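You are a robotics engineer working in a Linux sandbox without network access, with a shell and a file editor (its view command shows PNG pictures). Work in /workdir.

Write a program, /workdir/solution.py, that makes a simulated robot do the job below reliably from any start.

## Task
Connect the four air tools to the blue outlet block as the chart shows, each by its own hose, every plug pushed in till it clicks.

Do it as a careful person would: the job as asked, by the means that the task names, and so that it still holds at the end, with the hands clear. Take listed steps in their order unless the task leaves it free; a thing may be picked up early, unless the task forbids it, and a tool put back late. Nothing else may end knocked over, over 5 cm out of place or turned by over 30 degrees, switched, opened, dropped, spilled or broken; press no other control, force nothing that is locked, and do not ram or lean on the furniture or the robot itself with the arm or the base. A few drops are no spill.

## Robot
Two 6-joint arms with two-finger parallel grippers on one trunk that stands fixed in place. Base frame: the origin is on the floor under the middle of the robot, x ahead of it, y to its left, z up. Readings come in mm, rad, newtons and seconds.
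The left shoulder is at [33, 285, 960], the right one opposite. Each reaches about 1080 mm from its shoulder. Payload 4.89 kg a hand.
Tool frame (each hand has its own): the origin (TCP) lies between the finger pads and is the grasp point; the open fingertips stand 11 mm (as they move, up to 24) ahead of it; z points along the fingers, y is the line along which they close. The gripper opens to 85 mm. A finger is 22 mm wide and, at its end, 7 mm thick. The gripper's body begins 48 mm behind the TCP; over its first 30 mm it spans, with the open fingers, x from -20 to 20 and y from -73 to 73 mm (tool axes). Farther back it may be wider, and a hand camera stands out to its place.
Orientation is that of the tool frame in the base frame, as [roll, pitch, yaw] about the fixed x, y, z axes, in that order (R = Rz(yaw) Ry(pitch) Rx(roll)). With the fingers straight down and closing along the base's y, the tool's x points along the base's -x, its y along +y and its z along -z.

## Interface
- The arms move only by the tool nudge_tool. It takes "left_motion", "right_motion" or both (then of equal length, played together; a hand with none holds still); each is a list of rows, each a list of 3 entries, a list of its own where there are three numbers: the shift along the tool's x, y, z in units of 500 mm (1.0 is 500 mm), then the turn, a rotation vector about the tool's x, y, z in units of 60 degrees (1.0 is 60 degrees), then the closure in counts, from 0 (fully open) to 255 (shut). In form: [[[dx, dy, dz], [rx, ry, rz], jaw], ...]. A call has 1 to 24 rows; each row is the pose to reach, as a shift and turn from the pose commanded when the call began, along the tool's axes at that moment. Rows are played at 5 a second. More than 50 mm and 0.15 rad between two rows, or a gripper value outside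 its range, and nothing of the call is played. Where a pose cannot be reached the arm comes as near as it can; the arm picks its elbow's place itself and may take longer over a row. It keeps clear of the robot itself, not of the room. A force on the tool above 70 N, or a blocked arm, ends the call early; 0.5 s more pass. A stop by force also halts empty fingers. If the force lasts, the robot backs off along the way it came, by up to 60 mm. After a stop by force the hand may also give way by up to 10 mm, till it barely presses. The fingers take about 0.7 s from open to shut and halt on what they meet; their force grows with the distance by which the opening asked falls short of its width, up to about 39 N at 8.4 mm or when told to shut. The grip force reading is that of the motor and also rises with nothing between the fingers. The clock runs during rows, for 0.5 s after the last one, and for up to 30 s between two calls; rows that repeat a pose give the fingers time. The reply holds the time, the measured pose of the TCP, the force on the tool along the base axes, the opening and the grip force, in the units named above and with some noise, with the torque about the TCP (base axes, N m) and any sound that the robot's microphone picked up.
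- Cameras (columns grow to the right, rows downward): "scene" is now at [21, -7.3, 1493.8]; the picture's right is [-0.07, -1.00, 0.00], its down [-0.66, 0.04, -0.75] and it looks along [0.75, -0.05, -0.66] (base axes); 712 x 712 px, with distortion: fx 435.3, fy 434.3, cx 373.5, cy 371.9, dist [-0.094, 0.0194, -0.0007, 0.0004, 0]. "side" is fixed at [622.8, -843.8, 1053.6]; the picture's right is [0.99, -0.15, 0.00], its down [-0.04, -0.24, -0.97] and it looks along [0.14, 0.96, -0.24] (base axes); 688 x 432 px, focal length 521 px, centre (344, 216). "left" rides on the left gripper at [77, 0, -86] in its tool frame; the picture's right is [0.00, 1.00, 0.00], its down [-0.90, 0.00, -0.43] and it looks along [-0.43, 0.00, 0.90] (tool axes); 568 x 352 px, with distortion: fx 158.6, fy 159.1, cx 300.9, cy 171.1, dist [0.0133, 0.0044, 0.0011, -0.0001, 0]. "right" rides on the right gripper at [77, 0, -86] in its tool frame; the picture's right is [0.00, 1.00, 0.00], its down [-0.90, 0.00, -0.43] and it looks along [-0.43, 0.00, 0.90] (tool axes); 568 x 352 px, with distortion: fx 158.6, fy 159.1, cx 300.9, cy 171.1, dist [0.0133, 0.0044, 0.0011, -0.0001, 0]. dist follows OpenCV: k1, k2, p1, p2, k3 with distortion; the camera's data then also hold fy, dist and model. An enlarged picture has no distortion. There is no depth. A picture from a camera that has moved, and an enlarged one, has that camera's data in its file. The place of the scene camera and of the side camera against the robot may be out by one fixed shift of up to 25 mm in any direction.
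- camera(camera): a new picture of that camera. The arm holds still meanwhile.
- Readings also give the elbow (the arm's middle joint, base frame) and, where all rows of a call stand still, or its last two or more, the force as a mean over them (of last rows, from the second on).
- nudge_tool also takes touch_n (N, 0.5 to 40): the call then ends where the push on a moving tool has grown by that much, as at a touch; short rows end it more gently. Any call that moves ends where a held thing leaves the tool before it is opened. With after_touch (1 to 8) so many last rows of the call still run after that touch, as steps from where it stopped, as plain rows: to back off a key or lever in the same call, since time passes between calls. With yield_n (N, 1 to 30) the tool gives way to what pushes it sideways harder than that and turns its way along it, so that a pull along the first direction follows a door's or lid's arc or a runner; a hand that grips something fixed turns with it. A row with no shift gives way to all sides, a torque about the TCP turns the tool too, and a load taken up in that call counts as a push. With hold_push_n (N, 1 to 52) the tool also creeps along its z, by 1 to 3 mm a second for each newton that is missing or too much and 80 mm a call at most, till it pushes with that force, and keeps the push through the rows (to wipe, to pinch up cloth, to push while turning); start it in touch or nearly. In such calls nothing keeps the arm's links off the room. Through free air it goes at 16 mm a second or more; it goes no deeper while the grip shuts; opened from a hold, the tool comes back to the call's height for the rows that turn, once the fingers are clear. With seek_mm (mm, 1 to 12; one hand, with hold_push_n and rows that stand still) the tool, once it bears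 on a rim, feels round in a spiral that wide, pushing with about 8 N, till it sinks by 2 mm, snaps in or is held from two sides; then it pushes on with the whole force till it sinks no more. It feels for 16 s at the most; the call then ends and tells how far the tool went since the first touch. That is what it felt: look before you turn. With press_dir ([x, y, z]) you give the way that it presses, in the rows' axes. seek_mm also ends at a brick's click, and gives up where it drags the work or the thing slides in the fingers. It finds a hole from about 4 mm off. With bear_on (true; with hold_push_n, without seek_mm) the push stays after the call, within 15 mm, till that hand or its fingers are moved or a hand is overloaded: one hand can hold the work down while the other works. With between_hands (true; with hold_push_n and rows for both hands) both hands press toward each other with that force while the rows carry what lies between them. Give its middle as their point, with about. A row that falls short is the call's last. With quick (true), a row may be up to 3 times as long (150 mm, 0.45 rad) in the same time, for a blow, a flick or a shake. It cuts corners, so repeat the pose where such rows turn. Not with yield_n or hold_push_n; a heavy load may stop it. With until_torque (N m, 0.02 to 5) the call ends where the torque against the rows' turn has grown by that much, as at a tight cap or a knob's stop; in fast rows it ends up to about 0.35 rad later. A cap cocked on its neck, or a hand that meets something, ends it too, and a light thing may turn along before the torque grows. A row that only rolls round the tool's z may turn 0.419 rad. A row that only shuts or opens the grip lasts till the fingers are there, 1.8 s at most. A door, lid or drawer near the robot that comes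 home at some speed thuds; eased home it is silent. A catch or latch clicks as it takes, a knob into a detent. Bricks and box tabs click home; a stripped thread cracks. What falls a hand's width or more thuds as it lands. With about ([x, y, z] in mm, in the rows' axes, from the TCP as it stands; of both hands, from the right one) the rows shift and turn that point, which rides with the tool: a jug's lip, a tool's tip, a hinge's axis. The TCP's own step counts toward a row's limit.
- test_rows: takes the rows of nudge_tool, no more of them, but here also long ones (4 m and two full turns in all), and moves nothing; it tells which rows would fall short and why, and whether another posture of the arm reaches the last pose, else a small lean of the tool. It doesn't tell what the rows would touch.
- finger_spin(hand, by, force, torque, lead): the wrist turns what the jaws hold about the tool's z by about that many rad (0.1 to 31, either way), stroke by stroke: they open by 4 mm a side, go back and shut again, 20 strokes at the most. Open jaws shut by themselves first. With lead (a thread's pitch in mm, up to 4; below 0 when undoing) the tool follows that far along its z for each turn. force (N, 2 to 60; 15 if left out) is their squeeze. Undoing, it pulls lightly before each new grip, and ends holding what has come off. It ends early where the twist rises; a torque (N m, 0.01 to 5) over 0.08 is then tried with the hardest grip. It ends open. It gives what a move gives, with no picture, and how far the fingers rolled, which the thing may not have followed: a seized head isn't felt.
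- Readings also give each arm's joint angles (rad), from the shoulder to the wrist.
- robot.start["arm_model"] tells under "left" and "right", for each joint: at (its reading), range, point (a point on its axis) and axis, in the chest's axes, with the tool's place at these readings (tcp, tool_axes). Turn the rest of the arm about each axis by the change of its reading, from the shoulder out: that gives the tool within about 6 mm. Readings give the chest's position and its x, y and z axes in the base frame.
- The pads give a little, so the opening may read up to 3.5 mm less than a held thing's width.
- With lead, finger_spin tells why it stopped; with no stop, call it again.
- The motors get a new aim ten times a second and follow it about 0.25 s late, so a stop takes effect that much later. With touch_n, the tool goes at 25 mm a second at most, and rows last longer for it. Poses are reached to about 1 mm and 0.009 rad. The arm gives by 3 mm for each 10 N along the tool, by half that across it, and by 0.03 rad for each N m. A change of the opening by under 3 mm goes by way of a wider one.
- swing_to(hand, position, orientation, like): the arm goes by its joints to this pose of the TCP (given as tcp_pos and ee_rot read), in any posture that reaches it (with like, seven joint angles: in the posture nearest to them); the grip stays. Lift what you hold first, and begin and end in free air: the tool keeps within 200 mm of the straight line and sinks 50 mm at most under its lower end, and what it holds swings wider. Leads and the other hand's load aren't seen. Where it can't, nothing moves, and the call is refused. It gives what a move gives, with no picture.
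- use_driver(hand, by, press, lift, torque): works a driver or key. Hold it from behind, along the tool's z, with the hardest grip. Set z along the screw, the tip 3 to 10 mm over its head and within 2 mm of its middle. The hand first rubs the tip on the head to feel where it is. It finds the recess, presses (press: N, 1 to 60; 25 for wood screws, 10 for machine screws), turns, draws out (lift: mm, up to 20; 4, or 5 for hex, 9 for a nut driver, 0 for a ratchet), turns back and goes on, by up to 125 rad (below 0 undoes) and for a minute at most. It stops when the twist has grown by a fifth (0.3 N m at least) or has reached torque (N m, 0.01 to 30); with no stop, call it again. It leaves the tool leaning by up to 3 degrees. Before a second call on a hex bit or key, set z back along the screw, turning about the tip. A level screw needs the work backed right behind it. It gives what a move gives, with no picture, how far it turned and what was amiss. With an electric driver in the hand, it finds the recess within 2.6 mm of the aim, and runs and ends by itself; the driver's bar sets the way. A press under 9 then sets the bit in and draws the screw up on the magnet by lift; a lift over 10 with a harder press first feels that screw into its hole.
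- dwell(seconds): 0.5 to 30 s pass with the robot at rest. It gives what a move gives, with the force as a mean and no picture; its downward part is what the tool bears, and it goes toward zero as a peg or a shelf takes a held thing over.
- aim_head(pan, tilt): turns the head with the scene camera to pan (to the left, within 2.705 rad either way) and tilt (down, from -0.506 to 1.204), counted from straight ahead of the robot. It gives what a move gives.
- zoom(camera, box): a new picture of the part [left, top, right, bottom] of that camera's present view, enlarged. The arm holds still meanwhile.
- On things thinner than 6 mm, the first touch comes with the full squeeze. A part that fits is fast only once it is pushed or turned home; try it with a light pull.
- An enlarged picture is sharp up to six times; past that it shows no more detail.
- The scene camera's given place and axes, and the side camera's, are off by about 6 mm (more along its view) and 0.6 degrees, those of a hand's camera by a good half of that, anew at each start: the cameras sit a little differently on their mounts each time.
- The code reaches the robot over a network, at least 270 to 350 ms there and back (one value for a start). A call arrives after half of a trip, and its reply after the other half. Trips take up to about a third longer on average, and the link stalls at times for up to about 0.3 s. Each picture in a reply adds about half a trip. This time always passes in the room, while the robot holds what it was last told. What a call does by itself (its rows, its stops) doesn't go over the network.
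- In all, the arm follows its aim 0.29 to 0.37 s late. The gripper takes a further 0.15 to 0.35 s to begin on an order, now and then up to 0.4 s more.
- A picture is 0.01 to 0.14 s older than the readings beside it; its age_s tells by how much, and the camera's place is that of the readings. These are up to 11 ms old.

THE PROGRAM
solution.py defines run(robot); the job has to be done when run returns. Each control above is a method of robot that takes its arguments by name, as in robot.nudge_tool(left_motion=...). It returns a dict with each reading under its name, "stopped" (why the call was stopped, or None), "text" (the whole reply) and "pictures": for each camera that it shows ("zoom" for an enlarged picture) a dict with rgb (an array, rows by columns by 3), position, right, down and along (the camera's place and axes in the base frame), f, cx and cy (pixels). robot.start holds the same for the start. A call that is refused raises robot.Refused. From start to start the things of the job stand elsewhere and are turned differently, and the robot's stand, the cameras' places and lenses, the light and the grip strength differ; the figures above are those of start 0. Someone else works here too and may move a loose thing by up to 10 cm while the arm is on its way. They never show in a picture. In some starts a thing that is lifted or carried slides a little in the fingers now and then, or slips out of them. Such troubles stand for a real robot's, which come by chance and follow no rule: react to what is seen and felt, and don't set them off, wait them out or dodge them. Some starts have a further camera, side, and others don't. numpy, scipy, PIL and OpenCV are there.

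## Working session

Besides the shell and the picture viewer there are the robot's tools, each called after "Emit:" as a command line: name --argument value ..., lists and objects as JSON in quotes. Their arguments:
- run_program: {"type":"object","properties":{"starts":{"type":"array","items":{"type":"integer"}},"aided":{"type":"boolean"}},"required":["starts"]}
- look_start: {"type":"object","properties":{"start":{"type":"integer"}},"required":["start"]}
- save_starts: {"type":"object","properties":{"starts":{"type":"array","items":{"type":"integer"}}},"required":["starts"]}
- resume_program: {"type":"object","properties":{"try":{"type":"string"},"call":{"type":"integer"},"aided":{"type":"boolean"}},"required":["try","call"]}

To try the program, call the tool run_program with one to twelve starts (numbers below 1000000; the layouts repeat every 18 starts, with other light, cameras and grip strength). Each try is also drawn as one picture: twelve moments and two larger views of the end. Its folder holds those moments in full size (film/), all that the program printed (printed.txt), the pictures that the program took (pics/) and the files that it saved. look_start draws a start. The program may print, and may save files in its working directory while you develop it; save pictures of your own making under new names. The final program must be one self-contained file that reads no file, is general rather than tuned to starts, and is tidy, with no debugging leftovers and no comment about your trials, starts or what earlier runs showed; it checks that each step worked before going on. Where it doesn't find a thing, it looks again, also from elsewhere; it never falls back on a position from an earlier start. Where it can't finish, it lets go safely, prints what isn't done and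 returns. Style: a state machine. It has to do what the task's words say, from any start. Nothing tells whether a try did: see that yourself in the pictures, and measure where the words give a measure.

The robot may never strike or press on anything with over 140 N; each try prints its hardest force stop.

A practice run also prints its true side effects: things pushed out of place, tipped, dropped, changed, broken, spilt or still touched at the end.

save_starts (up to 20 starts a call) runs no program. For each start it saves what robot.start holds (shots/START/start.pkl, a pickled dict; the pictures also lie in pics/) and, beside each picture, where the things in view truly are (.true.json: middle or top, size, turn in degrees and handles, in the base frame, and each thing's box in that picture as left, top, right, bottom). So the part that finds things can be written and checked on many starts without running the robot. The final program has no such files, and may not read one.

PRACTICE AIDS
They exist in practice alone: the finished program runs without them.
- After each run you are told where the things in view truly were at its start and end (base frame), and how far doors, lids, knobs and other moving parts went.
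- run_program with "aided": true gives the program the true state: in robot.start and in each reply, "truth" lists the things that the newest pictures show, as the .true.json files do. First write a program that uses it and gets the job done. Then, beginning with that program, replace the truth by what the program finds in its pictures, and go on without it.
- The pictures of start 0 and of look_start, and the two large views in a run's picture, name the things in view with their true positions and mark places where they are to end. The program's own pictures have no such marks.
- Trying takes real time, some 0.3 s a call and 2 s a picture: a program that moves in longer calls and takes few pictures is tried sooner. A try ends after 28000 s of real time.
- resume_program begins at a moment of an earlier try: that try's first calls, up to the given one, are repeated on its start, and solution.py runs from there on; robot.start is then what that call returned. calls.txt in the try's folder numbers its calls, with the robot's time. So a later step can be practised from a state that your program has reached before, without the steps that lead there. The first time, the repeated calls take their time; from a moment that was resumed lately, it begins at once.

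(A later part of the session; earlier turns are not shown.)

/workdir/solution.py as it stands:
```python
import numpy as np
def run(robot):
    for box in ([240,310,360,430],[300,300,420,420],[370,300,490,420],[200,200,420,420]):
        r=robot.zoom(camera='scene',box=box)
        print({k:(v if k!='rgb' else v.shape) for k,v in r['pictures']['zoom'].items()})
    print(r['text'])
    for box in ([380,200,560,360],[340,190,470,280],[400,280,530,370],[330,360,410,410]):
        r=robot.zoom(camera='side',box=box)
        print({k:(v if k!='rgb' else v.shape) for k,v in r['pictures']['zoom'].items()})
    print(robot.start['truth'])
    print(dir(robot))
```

```bash
cd /workdir; ls runs/002_start0 runs/002_start0/pics; cat runs/002_start0/calls.txt; head -c 1500 runs/002_start0/printed.txt; python3 - <<'E'
import cv2,glob,numpy as np
f=sorted(glob.glob('runs/002_start0/pics/*zoom*.png'))
print(f)
a=[cv2.imread(x) for x in f]
cv2.imwrite('dev/a.png',np.hstack([x[150:600] for x in a[:3]]))
cv2.imwrite('dev/b.png',np.vstack([np.hstack(a[4:6]),np.hstack(a[6:8])]))
E
```

```text
runs/002_start0:
calls.txt
film
film.png
pics
printed.txt
solution.py

runs/002_start0/pics:
000_left.json
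000_left.png
000_right.json
000_right.png
000_scene.json
000_scene.png
000_side.json
000_side.png
001_zoom.json
001_zoom.png
002_zoom.json
002_zoom.png
003_zoom.json
003_zoom.png
004_zoom.json
004_zoom.png
005_zoom.json
005_zoom.png
006_zoom.json
006_zoom.png
007_zoom.json
007_zoom.png
008_zoom.json
008_zoom.png
1 0.2 s zoom
2 0.9 s zoom
3 1.5 s zoom
4 2.0 s zoom
5 2.6 s zoom
6 3.2 s zoom
7 3.8 s zoom
8 4.4 s zoom
{'position': array([  21. ,   -7.3, 1493.8]), 'right': array([-0.0679, -0.9977,  0.    ]), 'down': array([-0.6596,  0.0449, -0.7502]), 'along': array([ 0.7485, -0.0509, -0.6612]), 'f': 2549.6, 'cx': 790.7, 'cy': 367.0, 'age_s': 0.052, 'rgb': (712, 712, 3)}
{'position': array([  21. ,   -7.3, 1493.8]), 'right': array([-0.0679, -0.9977,  0.    ]), 'down': array([-0.6596,  0.0449, -0.7502]), 'along': array([ 0.7485, -0.0509, -0.6612]), 'f': 2565.8, 'cx': 436.3, 'cy': 426.5, 'age_s': 0.04, 'rgb': (712, 712, 3)}
{'position': array([  21. ,   -7.3, 1493.8]), 'right': array([-0.0679, -0.9977,  0.    ]), 'down': array([-0.6596,  0.0449, -0.7502]), 'along': array([ 0.7485, -0.0509, -0.6612]), 'f': 2555.7, 'cx': 21.1, 'cy': 426.5, 'age_s': 0.028, 'rgb': (712, 712, 3)}
{'position': array([  21. ,   -7.3, 1493.8]), 'right': array([-0.0679, -0.9977,  0.    ]), 'down': array([-0.6596,  0.0449, -0.7502]), 'along': array([ 0.7485, -0.0509, -0.6612]), 'f': 1368.5, 'cx': 562.7, 'cy': 557.6, 'age_s': 0.047, 'rgb': (712, 712, 3)}
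3.14 times; it has an f, cx and cy of its own
{'position': array([ 622.8, -843.8, 1053.6]), 'right': array([ 0.9889, -0.1484,  0.    ]), 'down': array([-0.0354, -0.2358, -0.9712]), 'along': array([ 0.1441,  0.9604, -0.2384]), 'f': 1407.7, 'cx': 3.8, 'cy': 43.2, 'age_s': 0.053, 'rgb': (432, 688, 3)}
{'position': array([ 622.8, -843.8, 1053.6]), 'right': array([ 0.9889, -0.1484,  0.    ]), 'down': array([-0.0354, -0.2358, -0.9712]), 'along': array([ 0.1441,  0.9604, -0.23['runs/002_start0/pics/001_zoom.png', 'runs/002_start0/pics/002_zoom.png', 'runs/002_start0/pics/003_zoom.png', 'runs/002_start0/pics/004_zoom.png', 'runs/002_start0/pics/005_zoom.png', 'runs/002_start0/pics/006_zoom.png', 'runs/002_start0/pics/007_zoom.png', 'runs/002_start0/pics/008_zoom.png']
```

View /workdir/dev/a.png

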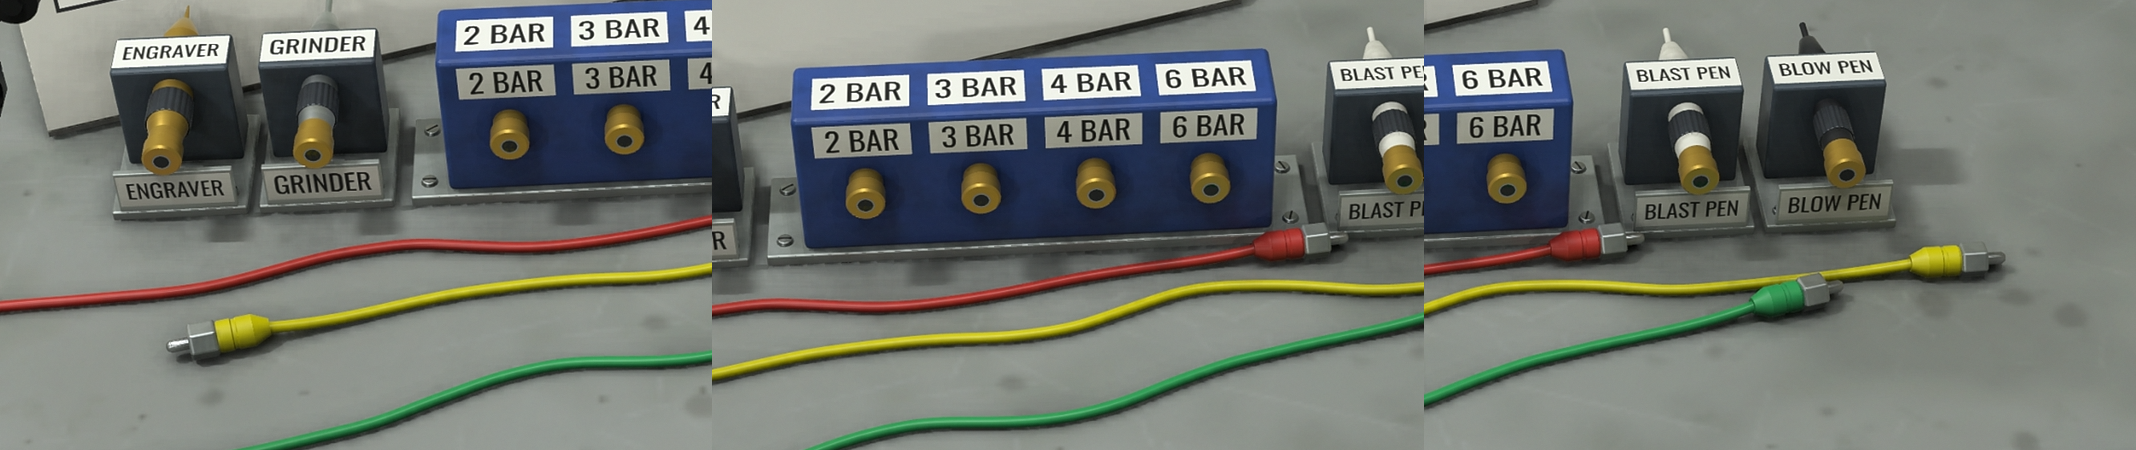

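View /workdir/dev/b.png

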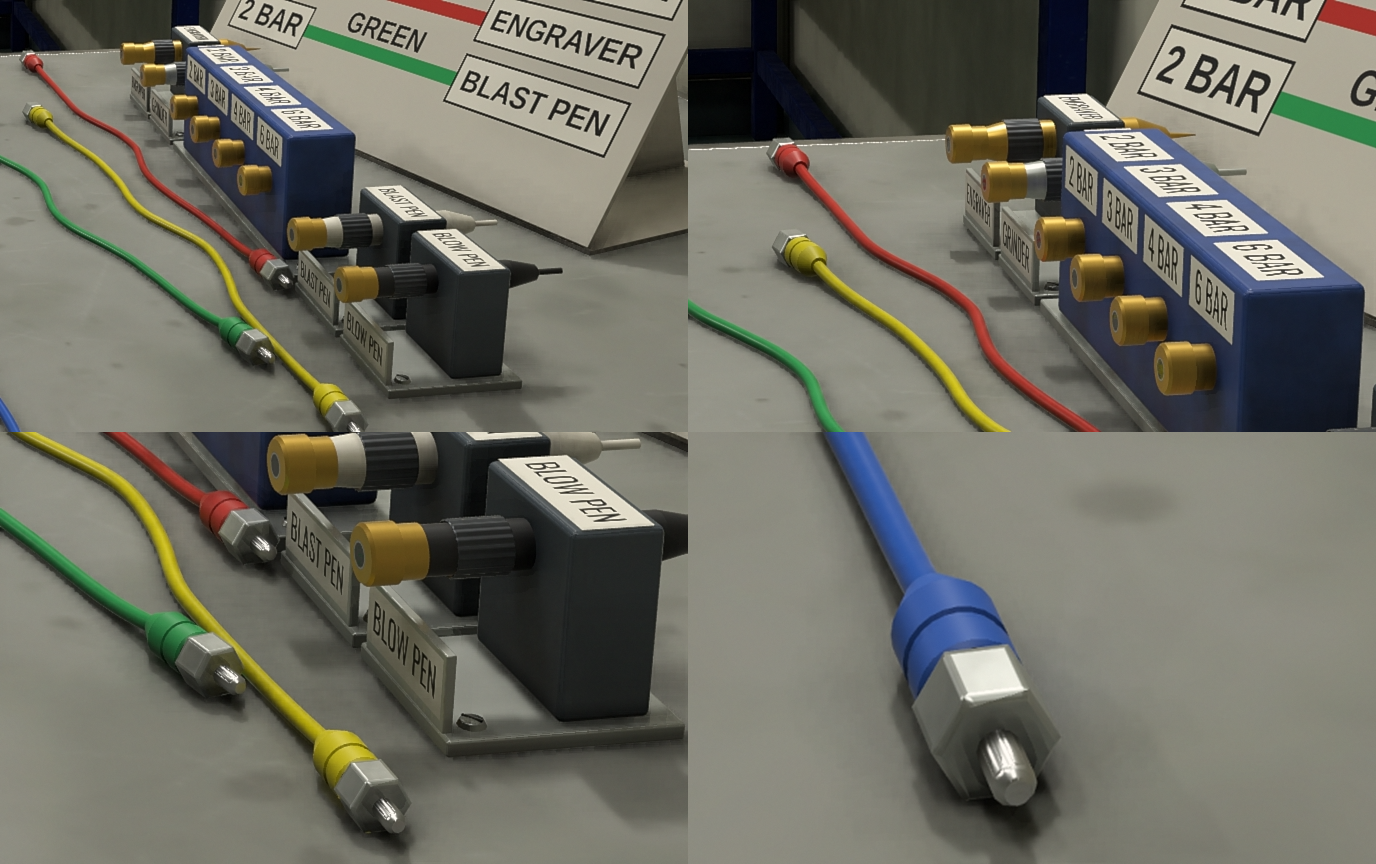

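```bash
cd /workdir; cat > dev/kin.py <<'E'
import numpy as np, pickle
from scipy.spatial.transform import Rotation as Rot
def tool_R(psi,t):
    n=np.array([np.cos(psi),np.sin(psi),0]); z=n*np.sin(t)-np.array([0,0,1.])*np.cos(t); y=np.array([-np.sin(psi),np.cos(psi),0])
    return np.column_stack([np.cross(y,z),y,z])
class Arm:
    def __init__(s,m,chest):
        s.at=np.array(m['at']); s.rng=np.array(m['range']); s.pt=np.array(m['point'])+chest; s.ax=np.array(m['axis']); s.tcp=np.array(m['tcp'])+chest; s.R=np.array(m['tool_axes']).T
    def fk(s,q):
        R=np.eye(3); t=np.zeros(3); P=[];A=[]
        for i in range(7):
            P.append(R@s.pt[i]+t); A.append(R@s.ax[i])
            Ri=Rot.from_rotvec(s.ax[i]*(q[i]-s.at[i])).as_matrix()
            t=R@(s.pt[i]-Ri@s.pt[i])+t; R=R@Ri
        return R@s.tcp+t,R@s.R,np.array(P),np.array(A)
    def ik(s,p,R,q0):
        q=q0.copy()
        for it in range(200):
            pp,RR,P,A=s.fk(q)
            e=np.r_[p-pp,300*Rot.from_matrix(R@RR.T).as_rotvec()]
            if np.linalg.norm(e)<.05: break
            J=np.vstack([np.cross(A,pp-P).T,300*A.T])
            dq=J.T@np.linalg.solve(J@J.T+100*np.eye(6),e)
            dq*=min(1,.2/np.abs(dq).max())
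            q=np.clip(q+dq,s.rng[:,0],s.rng[:,1])
        return q,np.linalg.norm(e)
if __name__=='__main__':
    d=pickle.load(open('shots/0/start.pkl','rb'))
    L=Arm(d['arm_model']['left'],np.array(d['chest position']))
    np.set_printoptions(precision=2,suppress=True,linewidth=200)
    for name,psi,z in (('insert',0,795),('pick out',np.pi/2,765),('pick in',-np.pi/2,765)):
      for t in (0,10,20,30,40):
        row=[]
        for y in (450,400,300,200,100,0,-100,-200):
            xm=0;q=L.at.copy()
            for x in range(700,1100,10):
                q2,e=L.ik(np.array([x,y,z]),tool_R(psi,np.radians(t)),q)
                if e>.5 or q2[3]<0.2: break
                q=q2;xm=x
            row.append(xm)
        print(name,t,row,q)
E
python3 dev/kin.py
```

```text
insert 0 [970, 970, 970, 950, 920, 870, 810, 730] [0.6  1.32 0.   0.32 1.64 1.57 0.6 ]
insert 10 [1020, 1020, 1010, 990, 960, 920, 860, 780] [0.59 1.39 0.   0.22 1.76 1.67 0.59]
insert 20 [1050, 1050, 1050, 1030, 1000, 950, 890, 810] [0.6  1.37 0.   0.33 1.99 1.77 0.57]
insert 30 [1090, 1090, 1080, 1060, 1030, 980, 920, 850] [0.6  1.46 0.   0.22 2.13 1.86 0.53]
insert 40 [1090, 1090, 1090, 1080, 1050, 1010, 950, 870] [0.61 1.49 0.   0.27 2.36 1.95 0.49]
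pick out 0 [980, 980, 970, 950, 920, 880, 820, 740] [0.59 1.4  0.   0.23 1.63 1.57 2.16]
pick out 10 [980, 970, 960, 940, 900, 850, 780, 0] [0.2  0.03 0.   1.64 1.68 1.57 0.2 ]
pick out 20 [980, 970, 950, 930, 880, 830, 750, 0] [0.2  0.03 0.   1.64 1.68 1.57 0.2 ]
pick out 30 [970, 970, 950, 910, 860, 800, 710, 0] [0.2  0.03 0.   1.64 1.68 1.57 0.2 ]
pick out 40 [970, 960, 930, 900, 840, 770, 0, 0] [0.2  0.03 0.   1.64 1.68 1.57 0.2 ]
pick in 0 [980, 980, 970, 950, 920, 880, 820, 740] [ 0.59  1.4   0.    0.23  1.63  1.57 -0.98]
pick in 10 [970, 980, 970, 960, 930, 900, 840, 770] [ 0.54  1.38  0.    0.32  1.78  1.42 -1.03]
pick in 20 [970, 970, 980, 970, 950, 910, 870, 800] [ 0.48  1.39  0.    0.33  1.89  1.26 -1.06]
pick in 30 [960, 970, 980, 970, 960, 930, 890, 830] [ 0.43  1.46  0.    0.25  1.95  1.1  -1.09]
pick in 40 [950, 960, 980, 980, 960, 940, 900, 850] [ 0.38  1.51  0.    0.22  2.04  0.93 -1.08]
```

```bash
cd /workdir; cat > dev/lib.py <<'E'
import math, pickle, time
import cv2
import numpy as np
from scipy.spatial.transform import Rotation
np.set_printoptions(precision=2,suppress=True,linewidth=200)
UP=np.array([0,0,1.])
def tool_R(psi,t):
    n=np.array([np.cos(psi),np.sin(psi),0]); z=n*np.sin(t)-UP*np.cos(t); y=np.array([-np.sin(psi),np.cos(psi),0])
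    return np.column_stack([np.cross(y,z),y,z])
def project(pic,P):
    P=np.asarray(P,float); d=P-pic['position']
    z=d@pic['along']; x=d@pic['right']/z; y=d@pic['down']/z
    if 'dist' in pic:
        k1,k2,p1,p2,k3=pic['dist']; r2=x*x+y*y; g=1+k1*r2+k2*r2*r2+k3*r2**3
        x,y=x*g+2*p1*x*y+p2*(r2+2*x*x), y*g+p1*(r2+2*y*y)+2*p2*x*y
    return np.stack([pic['cx']+pic['f']*x,pic['cy']+pic.get('fy',pic['f'])*y],-1)
class Bot:
    def __init__(s,robot):
        s.r=robot; s.last=robot.start; s.jaw={'left':0,'right':0}; s.cmd={h:s.pose(h) for h in s.jaw}; s.n=0
    def pose(s,h):
        return np.array(s.last[h+'_tcp_pos'],float),Rotation.from_euler('xyz',s.last[h+'_ee_rot']).as_matrix()
    def call(s,name,**kw):
        r=getattr(s.r,name)(**kw)
        if 'left_tcp_pos' in r: s.last=r
        if r.get('stopped'): print('STOP',r['stopped'])
        return r
    def move(s,goals,step=40,turn=.12,hold=0,jaw=None,**kw):
        if jaw: s.jaw.update(jaw)
        n=1;D={}
        for h,(p,R) in goals.items():
            p0,R0=s.cmd[h]; rv=Rotation.from_matrix(R0.T@R).as_rotvec(); D[h]=(p0,R0,np.array(p)-p0,rv)
            n=max(n,math.ceil(np.linalg.norm(p-p0)/step),math.ceil(np.linalg.norm(rv)/turn))
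        fr=[(i+1)/n for i in range(n)]+[1]*hold
        for k in range(0,len(fr),24):
            a={};end={}
            for h,(p0,R0,dp,rv) in D.items():
                pc,Rc=s.cmd[h]; rows=[]
                for f in fr[k:k+24]:
                    p=p0+f*dp; R=R0@Rotation.from_rotvec(f*rv).as_matrix()
                    rows.append([(Rc.T@(p-pc)/500).tolist(),(Rotation.from_matrix(Rc.T@R).as_rotvec()/(np.pi/3)).tolist(),s.jaw[h]])
                a[h+'_motion']=rows; end[h]=(p,R)
            r=s.call('nudge_tool',**a,**kw)
            s.cmd.update(end)
            if r.get('stopped') or kw:
                for h in goals: s.cmd[h]=s.pose(h)
            if r.get('stopped'): break
        for h in goals:
            p,R=s.pose(h); print('  ',round(s.last['time_s'],1),h,p,'err',p-goals[h][0],Rotation.from_matrix(goals[h][1].T@R).as_rotvec()*1000,'F',s.last[h+'_force'],'gap',s.last[h+'_finger_gap'])
        return r
    def cam(s,c): return s.call('camera',camera=c)['pictures'][c]
    def zoom(s,c,box): return s.call('zoom',camera=c,box=[float(b) for b in box])['pictures']['zoom']
E
cat > dev/e1.py <<'E'
def run(robot):
    b=Bot(robot); out=[]
    t=np.radians(20)
    r=b.move({'left':(np.array([780,160,880.]),tool_R(0,t)),'right':(np.array([780,-200,880.]),tool_R(0,t))})
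    print(r['text'], list(r['pictures']))
    for pl,pr in (([780,160,880],[780,-200,880]),([850,150,830],[850,-150,830]),([850,50,830],[850,-250,830]),([830,250,810],[830,-50,810])):
        r=b.move({'left':(np.array(pl,float),tool_R(0,t)),'right':(np.array(pr,float),tool_R(0,t))},hold=2)
        for h in ('left','right'):
            out.append((h,b.pose(h),b.cam(h)))
            out.append((h,b.pose(h),b.zoom(h,[200,60,400,184])))
    r=b.move({h:b.cmd[h] for h in b.cmd},jaw={'left':215,'right':255},hold=6)
    print(r['text'])
    for h in ('left','right'):
        out.append((h,b.pose(h),b.cam(h)))
    out.append(('scene',None,b.cam('scene')))
    out.append(('side',None,b.zoom('side',[250,130,570,330])))
    pickle.dump(out,open('e1.pkl','wb'))
    print(robot.test_rows(left_motion=[[[0,0,.6],[0,0,0],0]]))
E
cat dev/lib.py dev/e1.py > solution.py
```

```text
(no output)
```

Emit:
run_program --starts '[0]' --aided true

```text
start 0: the program ran to its end; ended at 26 s after 27 calls; force stops 0; side effects: none; picture: runs/003_start0/film.png
truly, at the start (base frame, mm): yellow air hose middle [849.0, -77.0, 743.0]; yellow plug middle [812.0, 159.0, 747.0], turned 72.0 degrees; yellow plug middle [865.0, -316.0, 747.0], turned 56.0 degrees; blue air hose middle [711.0, -135.0, 743.0]; blue plug middle [696.0, 105.0, 747.0], turned 33.0 degrees; blue plug middle [727.0, -374.0, 747.0], turned 107.0 degrees; red air hose middle [861.0, 81.0, 743.0]; red plug middle [834.0, 320.0, 747.0], turned 107.0 degrees; red plug middle [889.0, -157.0, 747.0], turned 114.0 degrees; green air hose middle [788.0, -8.0, 743.0]; green plug middle [729.0, 224.0, 747.0], turned 159.0 degrees; green plug middle [848.0, -241.0, 747.0], turned 143.0 degrees
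truly, at the end (base frame, mm): yellow air hose middle [849.0, -77.0, 743.0]; yellow plug middle [812.0, 159.0, 747.0], turned 72.0 degrees; yellow plug middle [865.0, -316.0, 747.0], turned 56.0 degrees; blue air hose middle [711.0, -135.0, 743.0]; blue plug middle [696.0, 105.0, 747.0], turned 33.0 degrees; blue plug middle [727.0, -374.0, 747.0], turned 107.0 degrees; red air hose middle [861.0, 81.0, 743.0]; red plug middle [834.0, 320.0, 747.0], turned 107.0 degrees; red plug middle [889.0, -157.0, 747.0], turned 114.0 degrees; green air hose middle [788.0, -8.0, 743.0]; green plug middle [729.0, 224.0, 747.0], turned 159.0 degrees; green plug middle [848.0, -241.0, 747.0], turned 143.0 degrees; air line chart middle [1110.0, 79.0, 873.0], turned -73.0 degrees
ight_gripper_force: 31.6
right_joint angles: [0.321, 0.932, 0.0, 1.197, 2.461, 1.681, 0.304]
right_elbow: [381.6, -305.8, 1212.6]
left joints allow a turn about the tool's z of: [2.967, -2.967]
right joints allow a turn about the tool's z of: [2.618, -3.316]
chest position: [0.0, 0.0, 959.9]
chest axes: [[1.0, 0.0, 0.0], [0.0, 1.0, 0.0], [0.0, 0.0, 1.0]]
head pan, tilt: [-0.068, 0.723]
{'stopped': None, 'text': 'every row is in reach', 'every row is in reach': '', 'truth': [{'name': 'yellow air hose', 'centre': [849.0, -77.0, 743.0], 'corners': [[865.0, -296.0, 747.0], [816.0, 140.0, 747.0], [816.0, 140.0, 747.0], [865.0, -296.0, 747.0]], 'top_z': 747.0}, {'name': 'yellow plug', 'centre': [812.0, 159.0, 747.0], 'size': [14.0, 16.0, 44.0], 'yaw': 72.0, 'tilt': 90, 'foot_top_z': [740.0, 754.0]}, {'name': 'yellow plug', 'centre': [865.0, -316.0, 747.0], 'size': [14.0, 16.0, 44.0], 'yaw': 56.0, 'tilt': 90, 'foot_top_z': [740.0, 754.0]}, {'name': 'blue air hose', 'centre': [711.0, -135.0, 743.0], 'corners': [[725.0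, -354.0, 747.0], [698.0, 85.0, 747.0], [698.0, 85.0, 747.0], [725.0, -354.0, 747.0]], 'top_z': 747.0}, {'name': 'blue plug', 'centre': [696.0, 105.0, 747.0], 'size': [14.0, 16.0, 44.0], 'yaw': 33.0, 'tilt': 90, 'foot_top_z': [740.0, 754.0]}, {'name': 'blue plug', 'centre': [727.0, -374.0, 747.0], 'size': [14.0, 16.0, 44.0], 'yaw': 107.0, 'tilt': 90, 'foot_top_z': [740.0, 754.0]}, {'name': 'red air hose', 'centre': [861.0, 81.0, 743.0], 'corners': [[886.0, -137.0, 747.0], [836.0, 300.0, 747.0], [836.0, 300.0, 747.0], [886.0, -137.0, 747.0]], 'top_z': 747.0}, {'name': 'red plug', 'centre': [834.0, 320.0, 747.0], 'size': [14.0, 16.0, 44.0], 'yaw': 107.0, 'tilt': 90, 'foot_top_z': [740.0, 754.0]}, {'name': 'red plug', 'centre': [889.0, -157.0, 747.0], 'size': [14.0, 16.0, 44.0], 'yaw': 114.0, 'tilt': 90, 'foot_top_z': [740.0, 754.0]}, {'name': 'green air hose', 'centre': [788.0, -8.0, 743.0], 'corners': [[843.0, -222.0, 747.0], [734.0, 205.0, 747.0], [734.0, 205.0, 747.0], [843.0, -222.0, 747.0]], 'top_z': 747.0}, {'name': 'green plug', 'centre': [729.0, 224.0, 747.0], 'size': [14.0, 16.0, 44.0], 'yaw': 159.0, 'tilt': 90, 'foot_top_z': [740.0, 754.0]}, {'name': 'green plug', 'centre': [848.0, -241.0, 747.0], 'size': [14.0, 16.0, 44.0], 'yaw': 143.0, 'tilt': 90, 'foot_top_z': [740.0, 754.0]}, {'name': 'air line chart', 'centre': [1110.0, 79.0, 873.0], 'size': [420.0, 193.0, 265.0], 'yaw': -73.0, 'tilt': 0, 'foot_top_z': [740.0, 1005.0]}], 'pictures': {}}
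```

```bash
cd /workdir; R=runs/003_start0; head -c 4500 $R/printed.txt; ls $R $R/pics | tr '\n' ' '; python3 - <<'E'
import cv2,pickle,numpy as np
o=pickle.load(open('/workdir/runs/003_start0/e1.pkl','rb'))
a=[x[2]['rgb'] for x in o]
cv2.imwrite('dev/a.png',np.vstack([np.hstack(a[4*i:4*i+4]) for i in range(4)])[:,:,::-1])
c=np.zeros((712,712+688+568,3),np.uint8)
c[:,:712]=a[18]; c[:432,712:1400]=a[19]; c[:352,1400:]=a[16]; c[352:704,1400:]=a[17]
cv2.imwrite('dev/b.png',c[:,:,::-1])
E
```

```text
   2.7 left [780.2 161.3 881.6] err [0.2 1.3 1.6] [-1.79  5.07 -0.55] F [0.2, 0.6, 0.7] gap 85.2
   2.7 right [ 777.6 -199.6  879.7] err [-2.4  0.4 -0.3] [-1.69  3.06  5.26] F [0.9, 0.4, -0.8] gap 85.2
time_s: 2.7
left_tcp_pos: [780.2, 161.3, 881.6]
left_ee_rot: [3.14, 0.344, -3.141]
left_force: [0.2, 0.6, 0.7]
left_wrist_torque: [0.04, 0.0, -0.02]
left_finger_gap: 85.2
left_gripper_force: 0.1
left_joint angles: [0.19, 0.653, 0.0, 1.518, 2.51, 1.635, 0.178]
left_elbow: [310.8, 361.9, 1296.2]
right_tcp_pos: [777.6, -199.6, 879.7]
right_ee_rot: [3.138, 0.346, 3.136]
right_force: [0.9, 0.4, -0.8]
right_wrist_torque: [0.0, 0.03, -0.02]
right_finger_gap: 85.2
right_gripper_force: 0.1
right_joint angles: [0.133, 0.625, 0.0, 1.576, 2.543, 1.614, 0.129]
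right_elbow: [306.0, -379.4, 1302.7]
left joints allow a turn about the tool's z of: [3.142, -2.793]
right joints allow a turn about the tool's z of: [2.793, -3.142]
chest position: [-0.1, 0.0, 959.9]
chest axes: [[1.0, 0.0, 0.0001], [0.0, 1.0, 0.0], [-0.0001, 0.0, 1.0]]
head pan, tilt: [-0.068, 0.723] []
   4.4 left [781.  161.2 881.1] err [1.  1.2 1.1] [ 0.45  2.07 -0.38] F [-0.1, -0.7, -0.6] gap 85.2
   4.4 right [ 777.8 -199.8  879.2] err [-2.2  0.2 -0.8] [-3.69  2.05  5.26] F [0.1, -0.3, -0.2] gap 85.2
   8.5 left [850.7 150.4 829.2] err [ 0.7  0.4 -0.8] [ 0.45  2.07 -0.38] F [-0.1, 0.4, 0.2] gap 85.2
   8.5 right [ 849.4 -150.8  829. ] err [-0.6 -0.8 -1. ] [-3.69  2.05  5.26] F [0.2, -0.8, -0.4] gap 85.2
   12.7 left [849.6  49.5 830.8] err [-0.4 -0.5  0.8] [-1.73  2.07 -0.38] F [0.5, 0.8, 0.6] gap 85.2
   12.7 right [ 849.3 -252.4  831. ] err [-0.7 -2.4  1. ] [2.14 2.07 1.5 ] F [0.1, -0.5, -0.3] gap 85.2
   17.6 left [830.7 251.1 809.5] err [ 0.7  1.1 -0.5] [ 0.45  2.07 -0.38] F [0.1, -0.1, 0.1] gap 85.2
   17.6 right [829.5 -50.5 810.3] err [-0.5 -0.5  0.3] [ 1.39  0.07 -0.56] F [0.5, 0.0, -0.3] gap 85.2
   23.3 left [830.7 250.7 809.5] err [ 0.7  0.7 -0.5] [ 0.45  2.07 -0.38] F [-0.3, 0.0, -0.2] gap 13.3
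   23.3 right [829.5 -50.9 810.4] err [-0.5 -0.9  0.4] [2.14 0.07 1.5 ] F [-0.5, 0.0, 0.2] gap 0.3
time_s: 23.3
left_tcp_pos: [830.7, 250.7, 809.5]
left_ee_rot: [-3.141, 0.347, 3.142]
left_force: [-0.3, 0.0, -0.2]
left_mean force: [-0.06, -0.03, 0.07]
left_wrist_torque: [0.02, 0.03, 0.0]
left_finger_gap: 13.3
left_gripper_force: 0.0
left_joint angles: [0.051, 0.796, 0.0, 1.48, 2.623, 1.588, 0.047]
left_elbow: [361.5, 396.4, 1258.4]
right_tcp_pos: [829.5, -50.9, 810.4]
right_ee_rot: [-3.14, 0.349, 3.14]
right_force: [-0.5, 0.0, 0.2]
right_mean force: [-0.1, 0.01, 0.1]
right_wrist_torque: [-0.04, -0.02, -0.02]
right_finger_gap: 0.3
right_gripper_force: 31.6
right_joint angles: [0.321, 0.932, 0.0, 1.197, 2.461, 1.681, 0.304]
right_elbow: [381.6, -305.8, 1212.6]
left joints allow a turn about the tool's z of: [2.967, -2.967]
right joints allow a turn about the tool's z of: [2.618, -3.316]
chest position: [0.0, 0.0, 959.9]
chest axes: [[1.0, 0.0, 0.0], [0.0, 1.0, 0.0], [0.0, 0.0, 1.0]]
head pan, tilt: [-0.068, 0.723]
{'stopped': None, 'text': 'every row is in reach', 'every row is in reach': '', 'truth': [{'name': 'yellow air hose', 'centre': [849.0, -77.0, 743.0], 'corners': [[865.0, -296.0, 747.0], [816.0, 140.0, 747.0], [816.0, 140.0, 747.0], [865.0, -296.0, 747.0]], 'top_z': 747.0}, {'name': 'yellow plug', 'centre': [812.0, 159.0, 747.0], 'size': [14.0, 16.0, 44.0], 'yaw': 72.0, 'tilt': 90, 'foot_top_z': [740.0, 754.0]}, {'name': 'yellow plug', 'centre': [865.0, -316.0, 747.0], 'size': [14.0, 16.0, 44.0], 'yaw': 56.0, 'tilt': 90, 'foot_top_z': [740.0, 754.0]}, {'name': 'blue air hose', 'centre': [711.0, -135.0, 743.0], 'corners': [[725.0, -354.0, 747.0], [698.0, 85.0, 747.0], [698.0, 85.0, 747.0], [725.0, -354.0, 747.0]], 'top_z': 747.0}, {'name': 'blue plug', 'centre': [696.0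, 105.0, 747.0], 'size': [14.0, 16.0, 44.0], 'yaw': 33.0, 'tilt': 90, 'foot_top_z': [740.0, 754.0]}, {'name': 'blue plug', 'centre': [727.0, -374.0, 747.0], 'size': [14.0, 16.0, 44.0], 'yaw': 107.0, 'tilt': 90, 'foot_top_z': [740.0, 754.0]}, {'name': 'red air hose', 'centre': [861.0, 81.0, 743.0], 'corners': [[886.0, -137.0, 747.0], [836.0, 300.0, 747.0], [836.0, 300.0, 747.0], [886.0, -137.0, 747.0]], 'top_z': 747.0}, {'name': 'red plug', 'centre': [834.0, 320.0, 747.0], 'size': [14.0, 16.0, 44.0], 'yaw': 107.0, 'tilt': 90, 'foot_top_z': [740.0, 754.0]}, {'name': 'red plug', 'centre': [889.0, -157.0, 747.0], 'size': [14.0, 16.0, 44.0], 'yaw': 114.0, 'tilt': 90, 'foot_top_z': [740.0, 754.0]}, {'nruns/003_start0: calls.txt e1.pkl film film.png pics printed.txt solution.py  runs/003_start0/pics: 000_left.json 000_left.png 000_right.json 000_right.png 000_scene.json 000_scene.png 000_side.json 000_side.png 003_left.json 003_left.png 004_zoom.json 004_zoom.png 006_right.json 006_right.png 007_zoom.json 007_zoom.png 009_left.json 009_left.png 010_zoom.json 010_zoom.png 011_right.json 011_right.png 012_zoom.json 012_zoom.png 015_left.json 015_left.png 016_zoom.json 016_zoom.png 017_right.json 017_right.png 018_zoom.json 018_zoom.png 020_left.json 020_left.png 022_zoom.json 022_zoom.png 023_right.json 023_right.png 024_zoom.json 024_zoom.png 026_left.json 026_left.png 028_right.json 028_right.png 029_scene.json 029_scene.png 030_zoom.json 030_zoom.png Traceback (most recent call last):
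  File "<stdin>", line 4, in <module>
    return _nx.concatenate(arrs, 1, dtype=dtype, casting=casting)
           ~~~~~~~~~~~~~~~^^^^^^^^^^^^^^^^^^^^^^^^^^^^^^^^^^^^^^^
ValueError: all the input array dimensions except for the concatenation axis must match exactly, but along dimension 0, the array at index 0 has size 352 and the array at index 1 has size 351
```

View /workdir/dev/a.png

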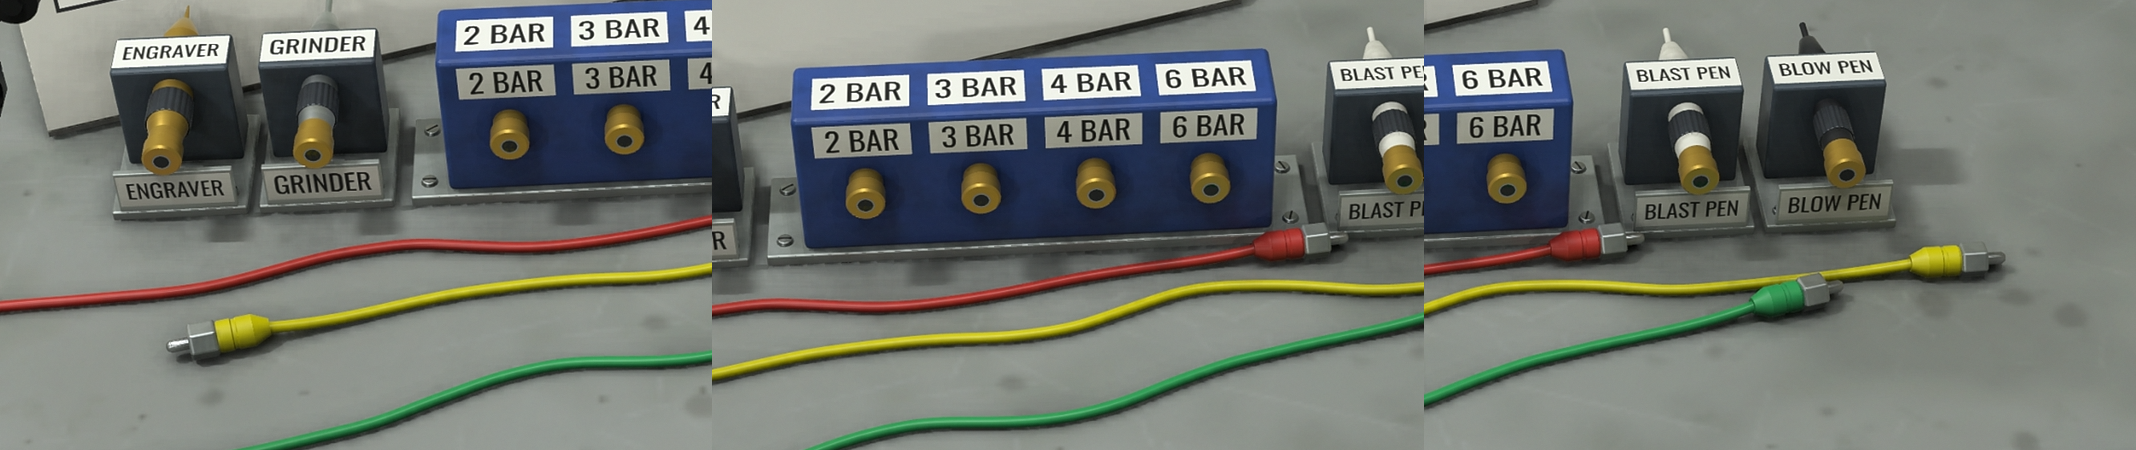

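View /workdir/dev/b.png

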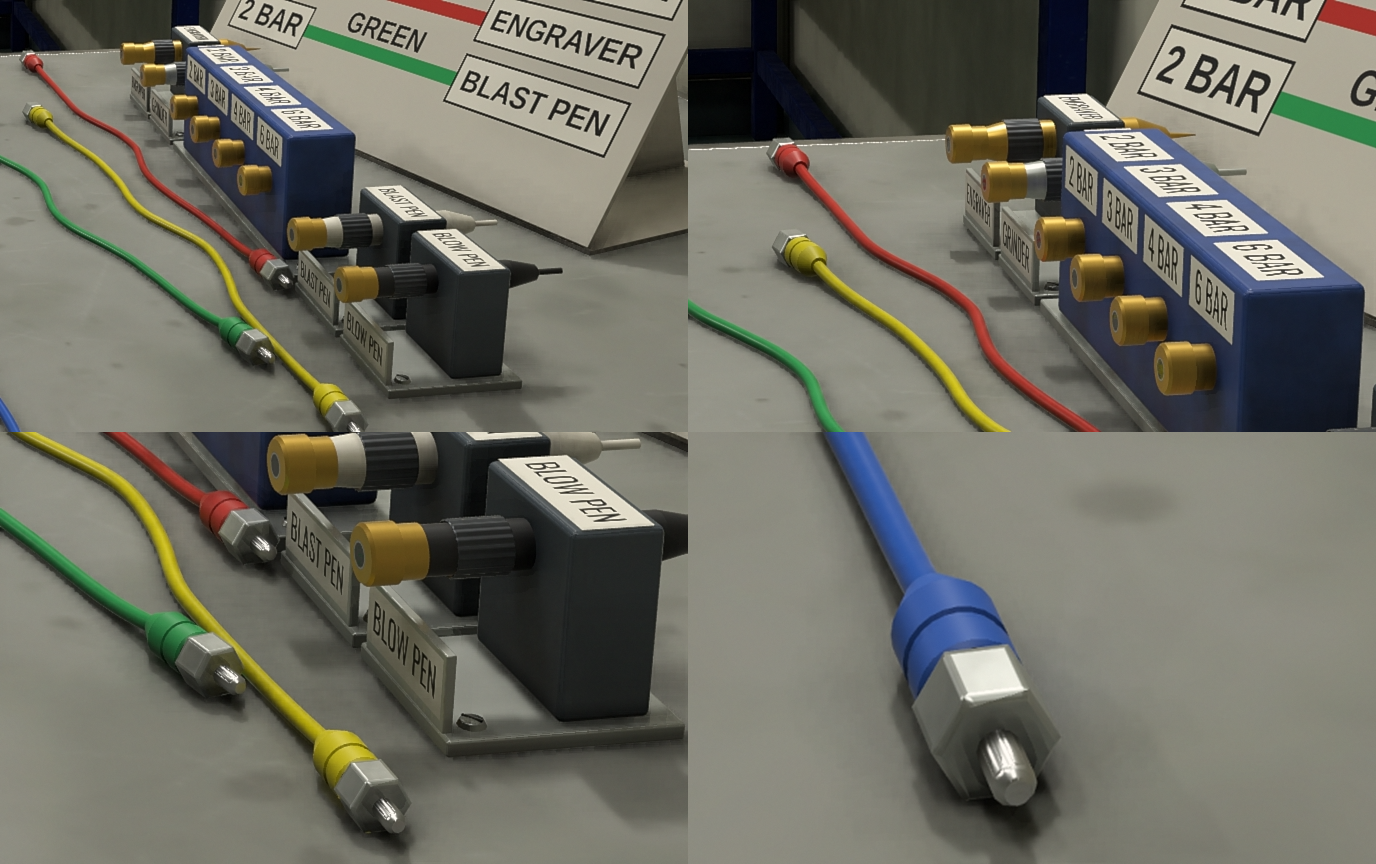

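```bash
cd /workdir; cat > dev/mont.py <<'E'
import cv2,numpy as np,sys
def mont(ims,cols,path,w=None,rgb=True,labels=None):
    if w: ims=[cv2.resize(i,(w,int(w*i.shape[0]/i.shape[1])),interpolation=cv2.INTER_AREA) for i in ims]
    H=max(i.shape[0] for i in ims);W=max(i.shape[1] for i in ims); rows=(len(ims)+cols-1)//cols
    c=np.zeros((rows*H,cols*W,3),np.uint8)
    for k,i in enumerate(ims):
        y,x=k//cols*H,k%cols*W; c[y:y+i.shape[0],x:x+i.shape[1]]=i[:,:,::-1] if rgb else i
        if labels: cv2.putText(c,str(labels[k]),(x+4,y+18),0,.6,(255,0,255),2)
    cv2.imwrite(path,c)
if __name__=='__main__':
    fs=sys.argv[3:]; mont([cv2.imread(f) for f in fs],int(sys.argv[1]),'/workdir/dev/a.png',int(sys.argv[2]) or None,False,[f.split('/')[-1][:-4] for f in fs])
E
cd dev; python3 - <<'E'
import pickle
from mont import *
o=pickle.load(open('/workdir/runs/003_start0/e1.pkl','rb'))
a=[x[2]['rgb'] for x in o]
mont([a[i] for i in (0,1,2,4,5,7,12,13,15,16,17,19)],3,'a.png',568)
E
```

```text
(no output)
```

View /workdir/dev/a.png

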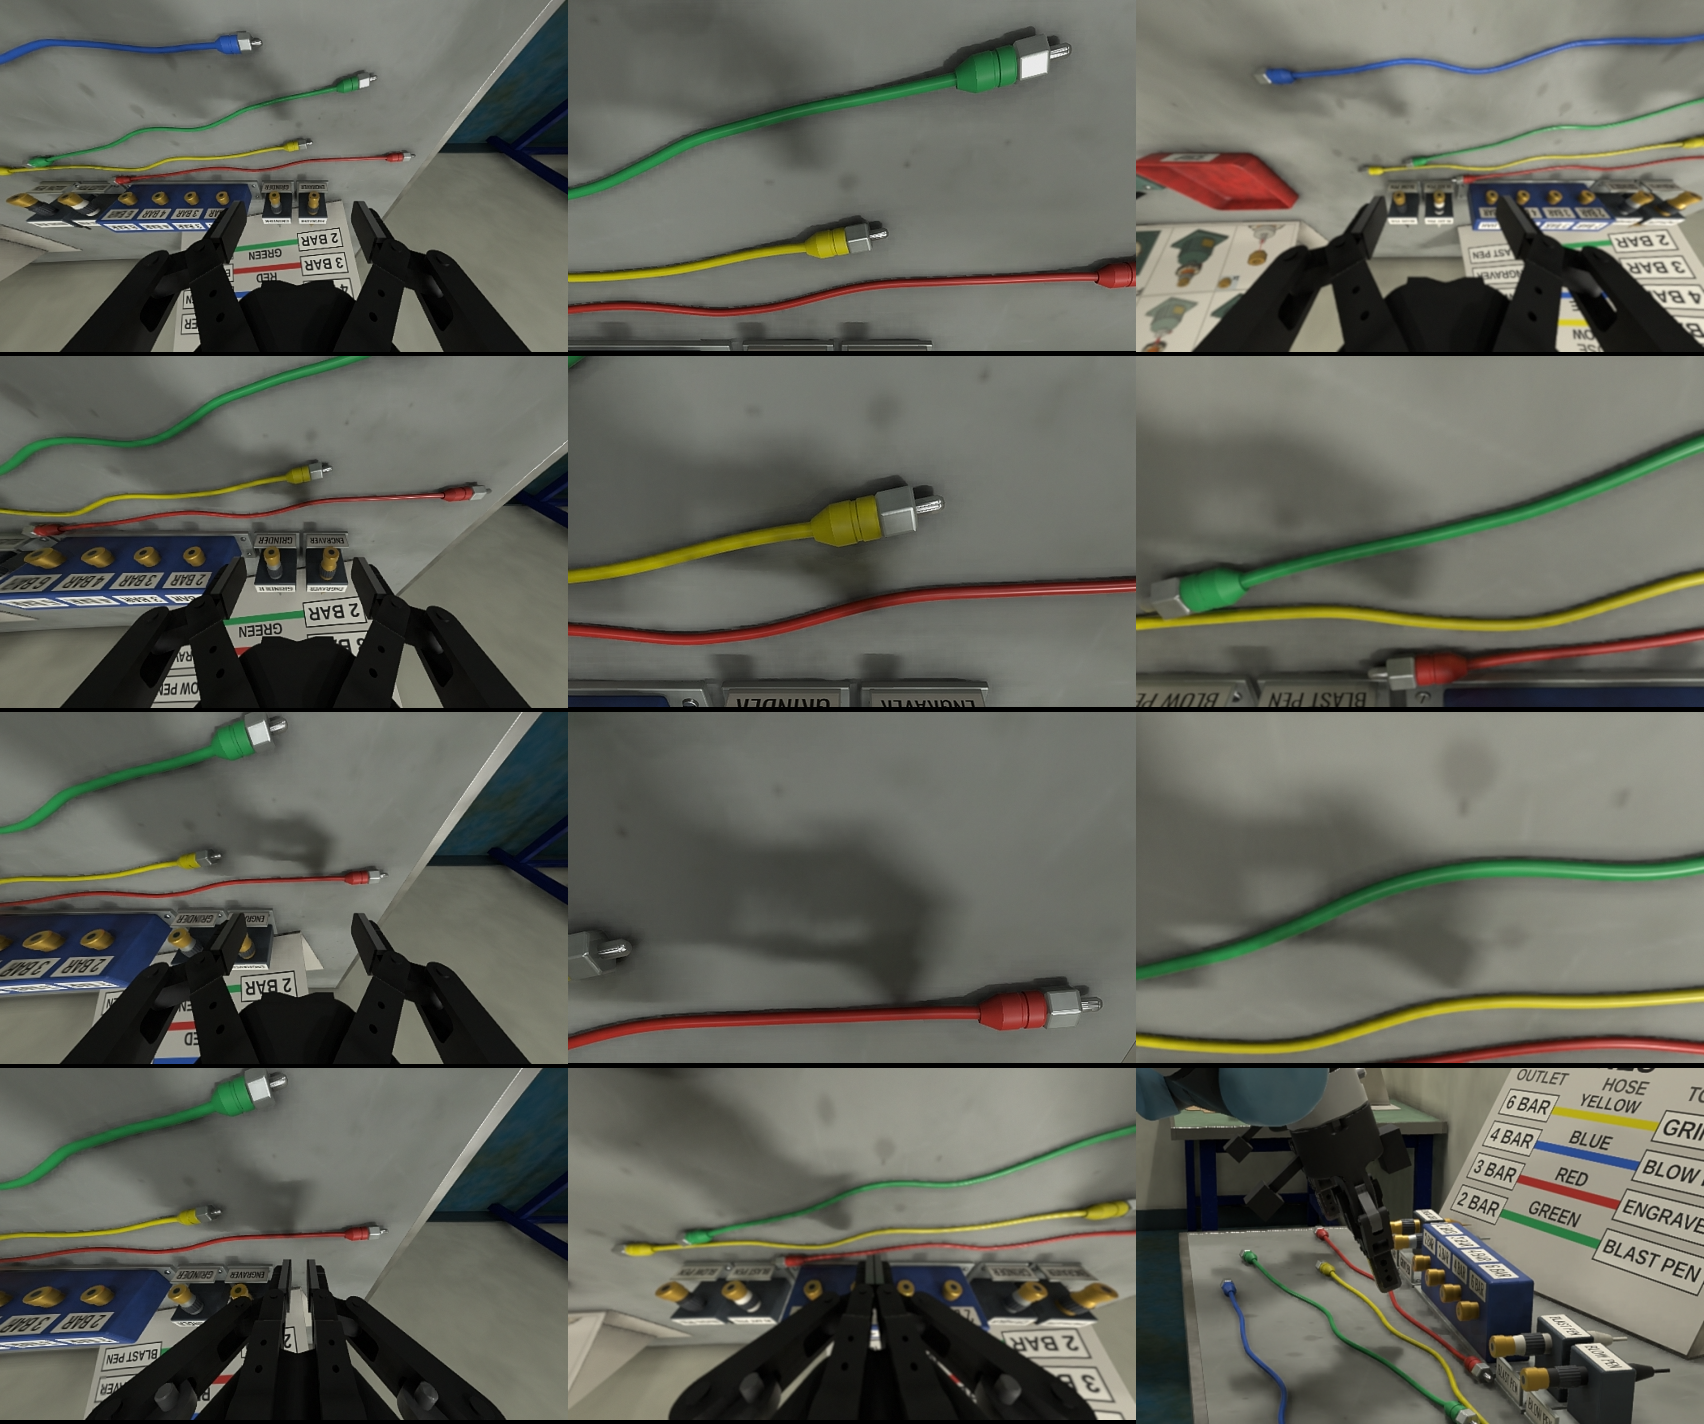

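```bash
cd /workdir/dev; cat >> lib.py <<'E'
def rays(pic,uv):
    uv=np.asarray(uv,float).reshape(-1,2)
    xy=(uv-[pic['cx'],pic['cy']])/[pic['f'],pic.get('fy',pic['f'])]
    if 'dist' in pic: xy=cv2.undistortPoints(xy[:,None],np.eye(3),np.asarray(pic['dist'],float))[:,0]
    d=xy[:,:1]*pic['right']+xy[:,1:]*pic['down']+pic['along']
    return d/np.linalg.norm(d,axis=1,keepdims=True)
def onplane(pic,uv,z):
    d=rays(pic,uv); return pic['position']+d*((z-pic['position'][2])/d[:,2])[:,None]
def meet(lines):
    A=np.zeros((3,3));b=np.zeros(3)
    for o,d in lines:
        M=np.eye(3)-np.outer(d,d);A+=M;b+=M@o
    p=np.linalg.solve(A,b)
    return p,[np.linalg.norm(np.cross(p-o,d)) for o,d in lines]
def holes(rgb):
    f=rgb.astype(np.float32); r,g,b=f[...,0],f[...,1],f[...,2]
    br=cv2.GaussianBlur((r-b)/(r+b+20),(0,0),.8)
    m=((br>.25)&(r>g*1.08)&(g>.55*r)).astype(np.uint8)
    cs,hi=cv2.findContours(m,cv2.RETR_CCOMP,cv2.CHAIN_APPROX_NONE); out=[]
    for c,h in zip(cs,hi[0] if cs else []):
        if h[3]<0 or len(c)<14: continue
        (x,y),(a,b2),an=cv2.fitEllipse(c); A=cv2.contourArea(c)
        k=np.zeros(m.shape,np.uint8); cv2.drawContours(k,[c],0,1,-1)
        ring=(cv2.dilate(k,np.ones((5,5),np.uint8))>0)&(k==0)
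        if A>.9*np.pi*a*b2/4 and min(a,b2)>.3*max(a,b2) and np.median(r[k>0])<.8*np.median(r[ring]): out.append((x,y,max(a,b2)))
    return out
E
cat > tools.py <<'E'
import json,cv2,numpy as np
from lib import *
from mont import mont
def loadpic(f):
    p=json.load(open(f[:-4]+'.json')); p={k:(np.array(v) if isinstance(v,list) else v) for k,v in p.items()}; p['rgb']=cv2.imread(f)[:,:,::-1].copy(); return p
E
python3 - <<'E'
from tools import *
R='../runs/002_start0/pics/'
for k in (1,2,3,5,6,7):
    p=loadpic(R+f'00{k}_zoom.png'); print(k,np.round(holes(p['rgb']),1).tolist())
a=loadpic(R+'002_zoom.png');b=loadpic(R+'006_zoom.png')
for u,v in zip(((153,350),(269,345),(384,340),(498,339)),((352,237),(389,276),(430,320),(475,370))):
    print(meet([(a['position'],rays(a,u)[0]),(b['position'],rays(b,v)[0])]))
a=loadpic(R+'001_zoom.png')
for u,v in zip(((161,312),(313,305)),((263,144),(299,182))):
    print(meet([(a['position'],rays(a,u)[0]),(b['position'],rays(b,v)[0])]))
a=loadpic(R+'003_zoom.png');b=loadpic(R+'007_zoom.png')
for u,v in zip(((276,331),(421,325)),((275,32),(359,119))):
    print(meet([(a['position'],rays(a,u)[0]),(b['position'],rays(b,v)[0])]))
E
```

```text
1 [[312.4, 305.0, 19.3], [509.0, 295.9, 19.5], [160.8, 311.6, 19.9], [624.1, 290.9, 19.3]]
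2 [[153.0, 355.1, 19.5], [268.9, 350.0, 19.2], [384.1, 344.7, 19.7], [498.7, 339.5, 19.9]]
3 [[83.2, 339.9, 19.5], [422.6, 324.6, 19.5]]
5 []
6 []
7 []
(array([877.46,  56.62, 783.94]), [np.float64(3.4644239916791233), np.float64(3.464423991679078)])
(array([877.88,   6.62, 783.56]), [np.float64(3.4867861726962106), np.float64(3.4867861726960823)])
(array([878.41, -43.24, 782.96]), [np.float64(3.6274231835327893), np.float64(3.6274231835327955)])
(array([878.37, -92.86, 781.45]), [np.float64(3.1095883226744405), np.float64(3.1095883226742074)])
(array([876.88, 206.56, 782.51]), [np.float64(2.3714284766632363), np.float64(2.371428476663245)])
(array([877.06, 141.46, 782.48]), [np.float64(2.4547531719967095), np.float64(2.454753171996625)])
(array([ 877.95, -177.98,  781.74]), [np.float64(3.1371561547004356), np.float64(3.137156154700875)])
(array([ 878.46, -242.35,  781.45]), [np.float64(2.9131826661978057), np.float64(2.9131826661979066)])
```

```bash
cd /workdir; cat > dev/e2.py <<'E'
def zoom_at(b,h,P,half=50):
    pic=b.full[h]; p,R=b.pose(h)
    Rc=np.array([[0,1,0],[-.902,0,-.431],[-.431,0,.902]])@R.T
    q=dict(pic,position=p+R@[77,0,-86],right=Rc[0],down=Rc[1],along=Rc[2])
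    u,v=project(q,P)
    return b.zoom(h,[max(0,u-half),max(0,v-half*.62),min(568,u+half),min(352,v+half*.62)])
def run(robot):
    b=Bot(robot); out=[]; b.full=robot.start['pictures']
    for h,s,y0 in (('left',1,175),('right',-1,-210)):
        for dx,dy,z,psi,t in ((-100,0,850,0,20),(-40,0,830,0,20),(-30,0,815,0,0),(-60,0,805,0,30),(-60,-s*70,820,s*30,20),(-60,s*70,820,-s*30,20),(-50,-s*175,820,0,20)):
            b.move({h:(np.array([880+dx,y0+dy,z],float),tool_R(np.radians(psi),np.radians(t)))},hold=2)
            out.append((h,b.pose(h),zoom_at(b,h,[885,y0+(dy if psi==0 else 0),783],70)))
        b.move({h:(np.array([750,y0+s*100,900.]),tool_R(0,0))})
    pickle.dump(out,open('e2.pkl','wb'))
E
cat dev/lib.py dev/e2.py > solution.py
```

```text
(no output)
```

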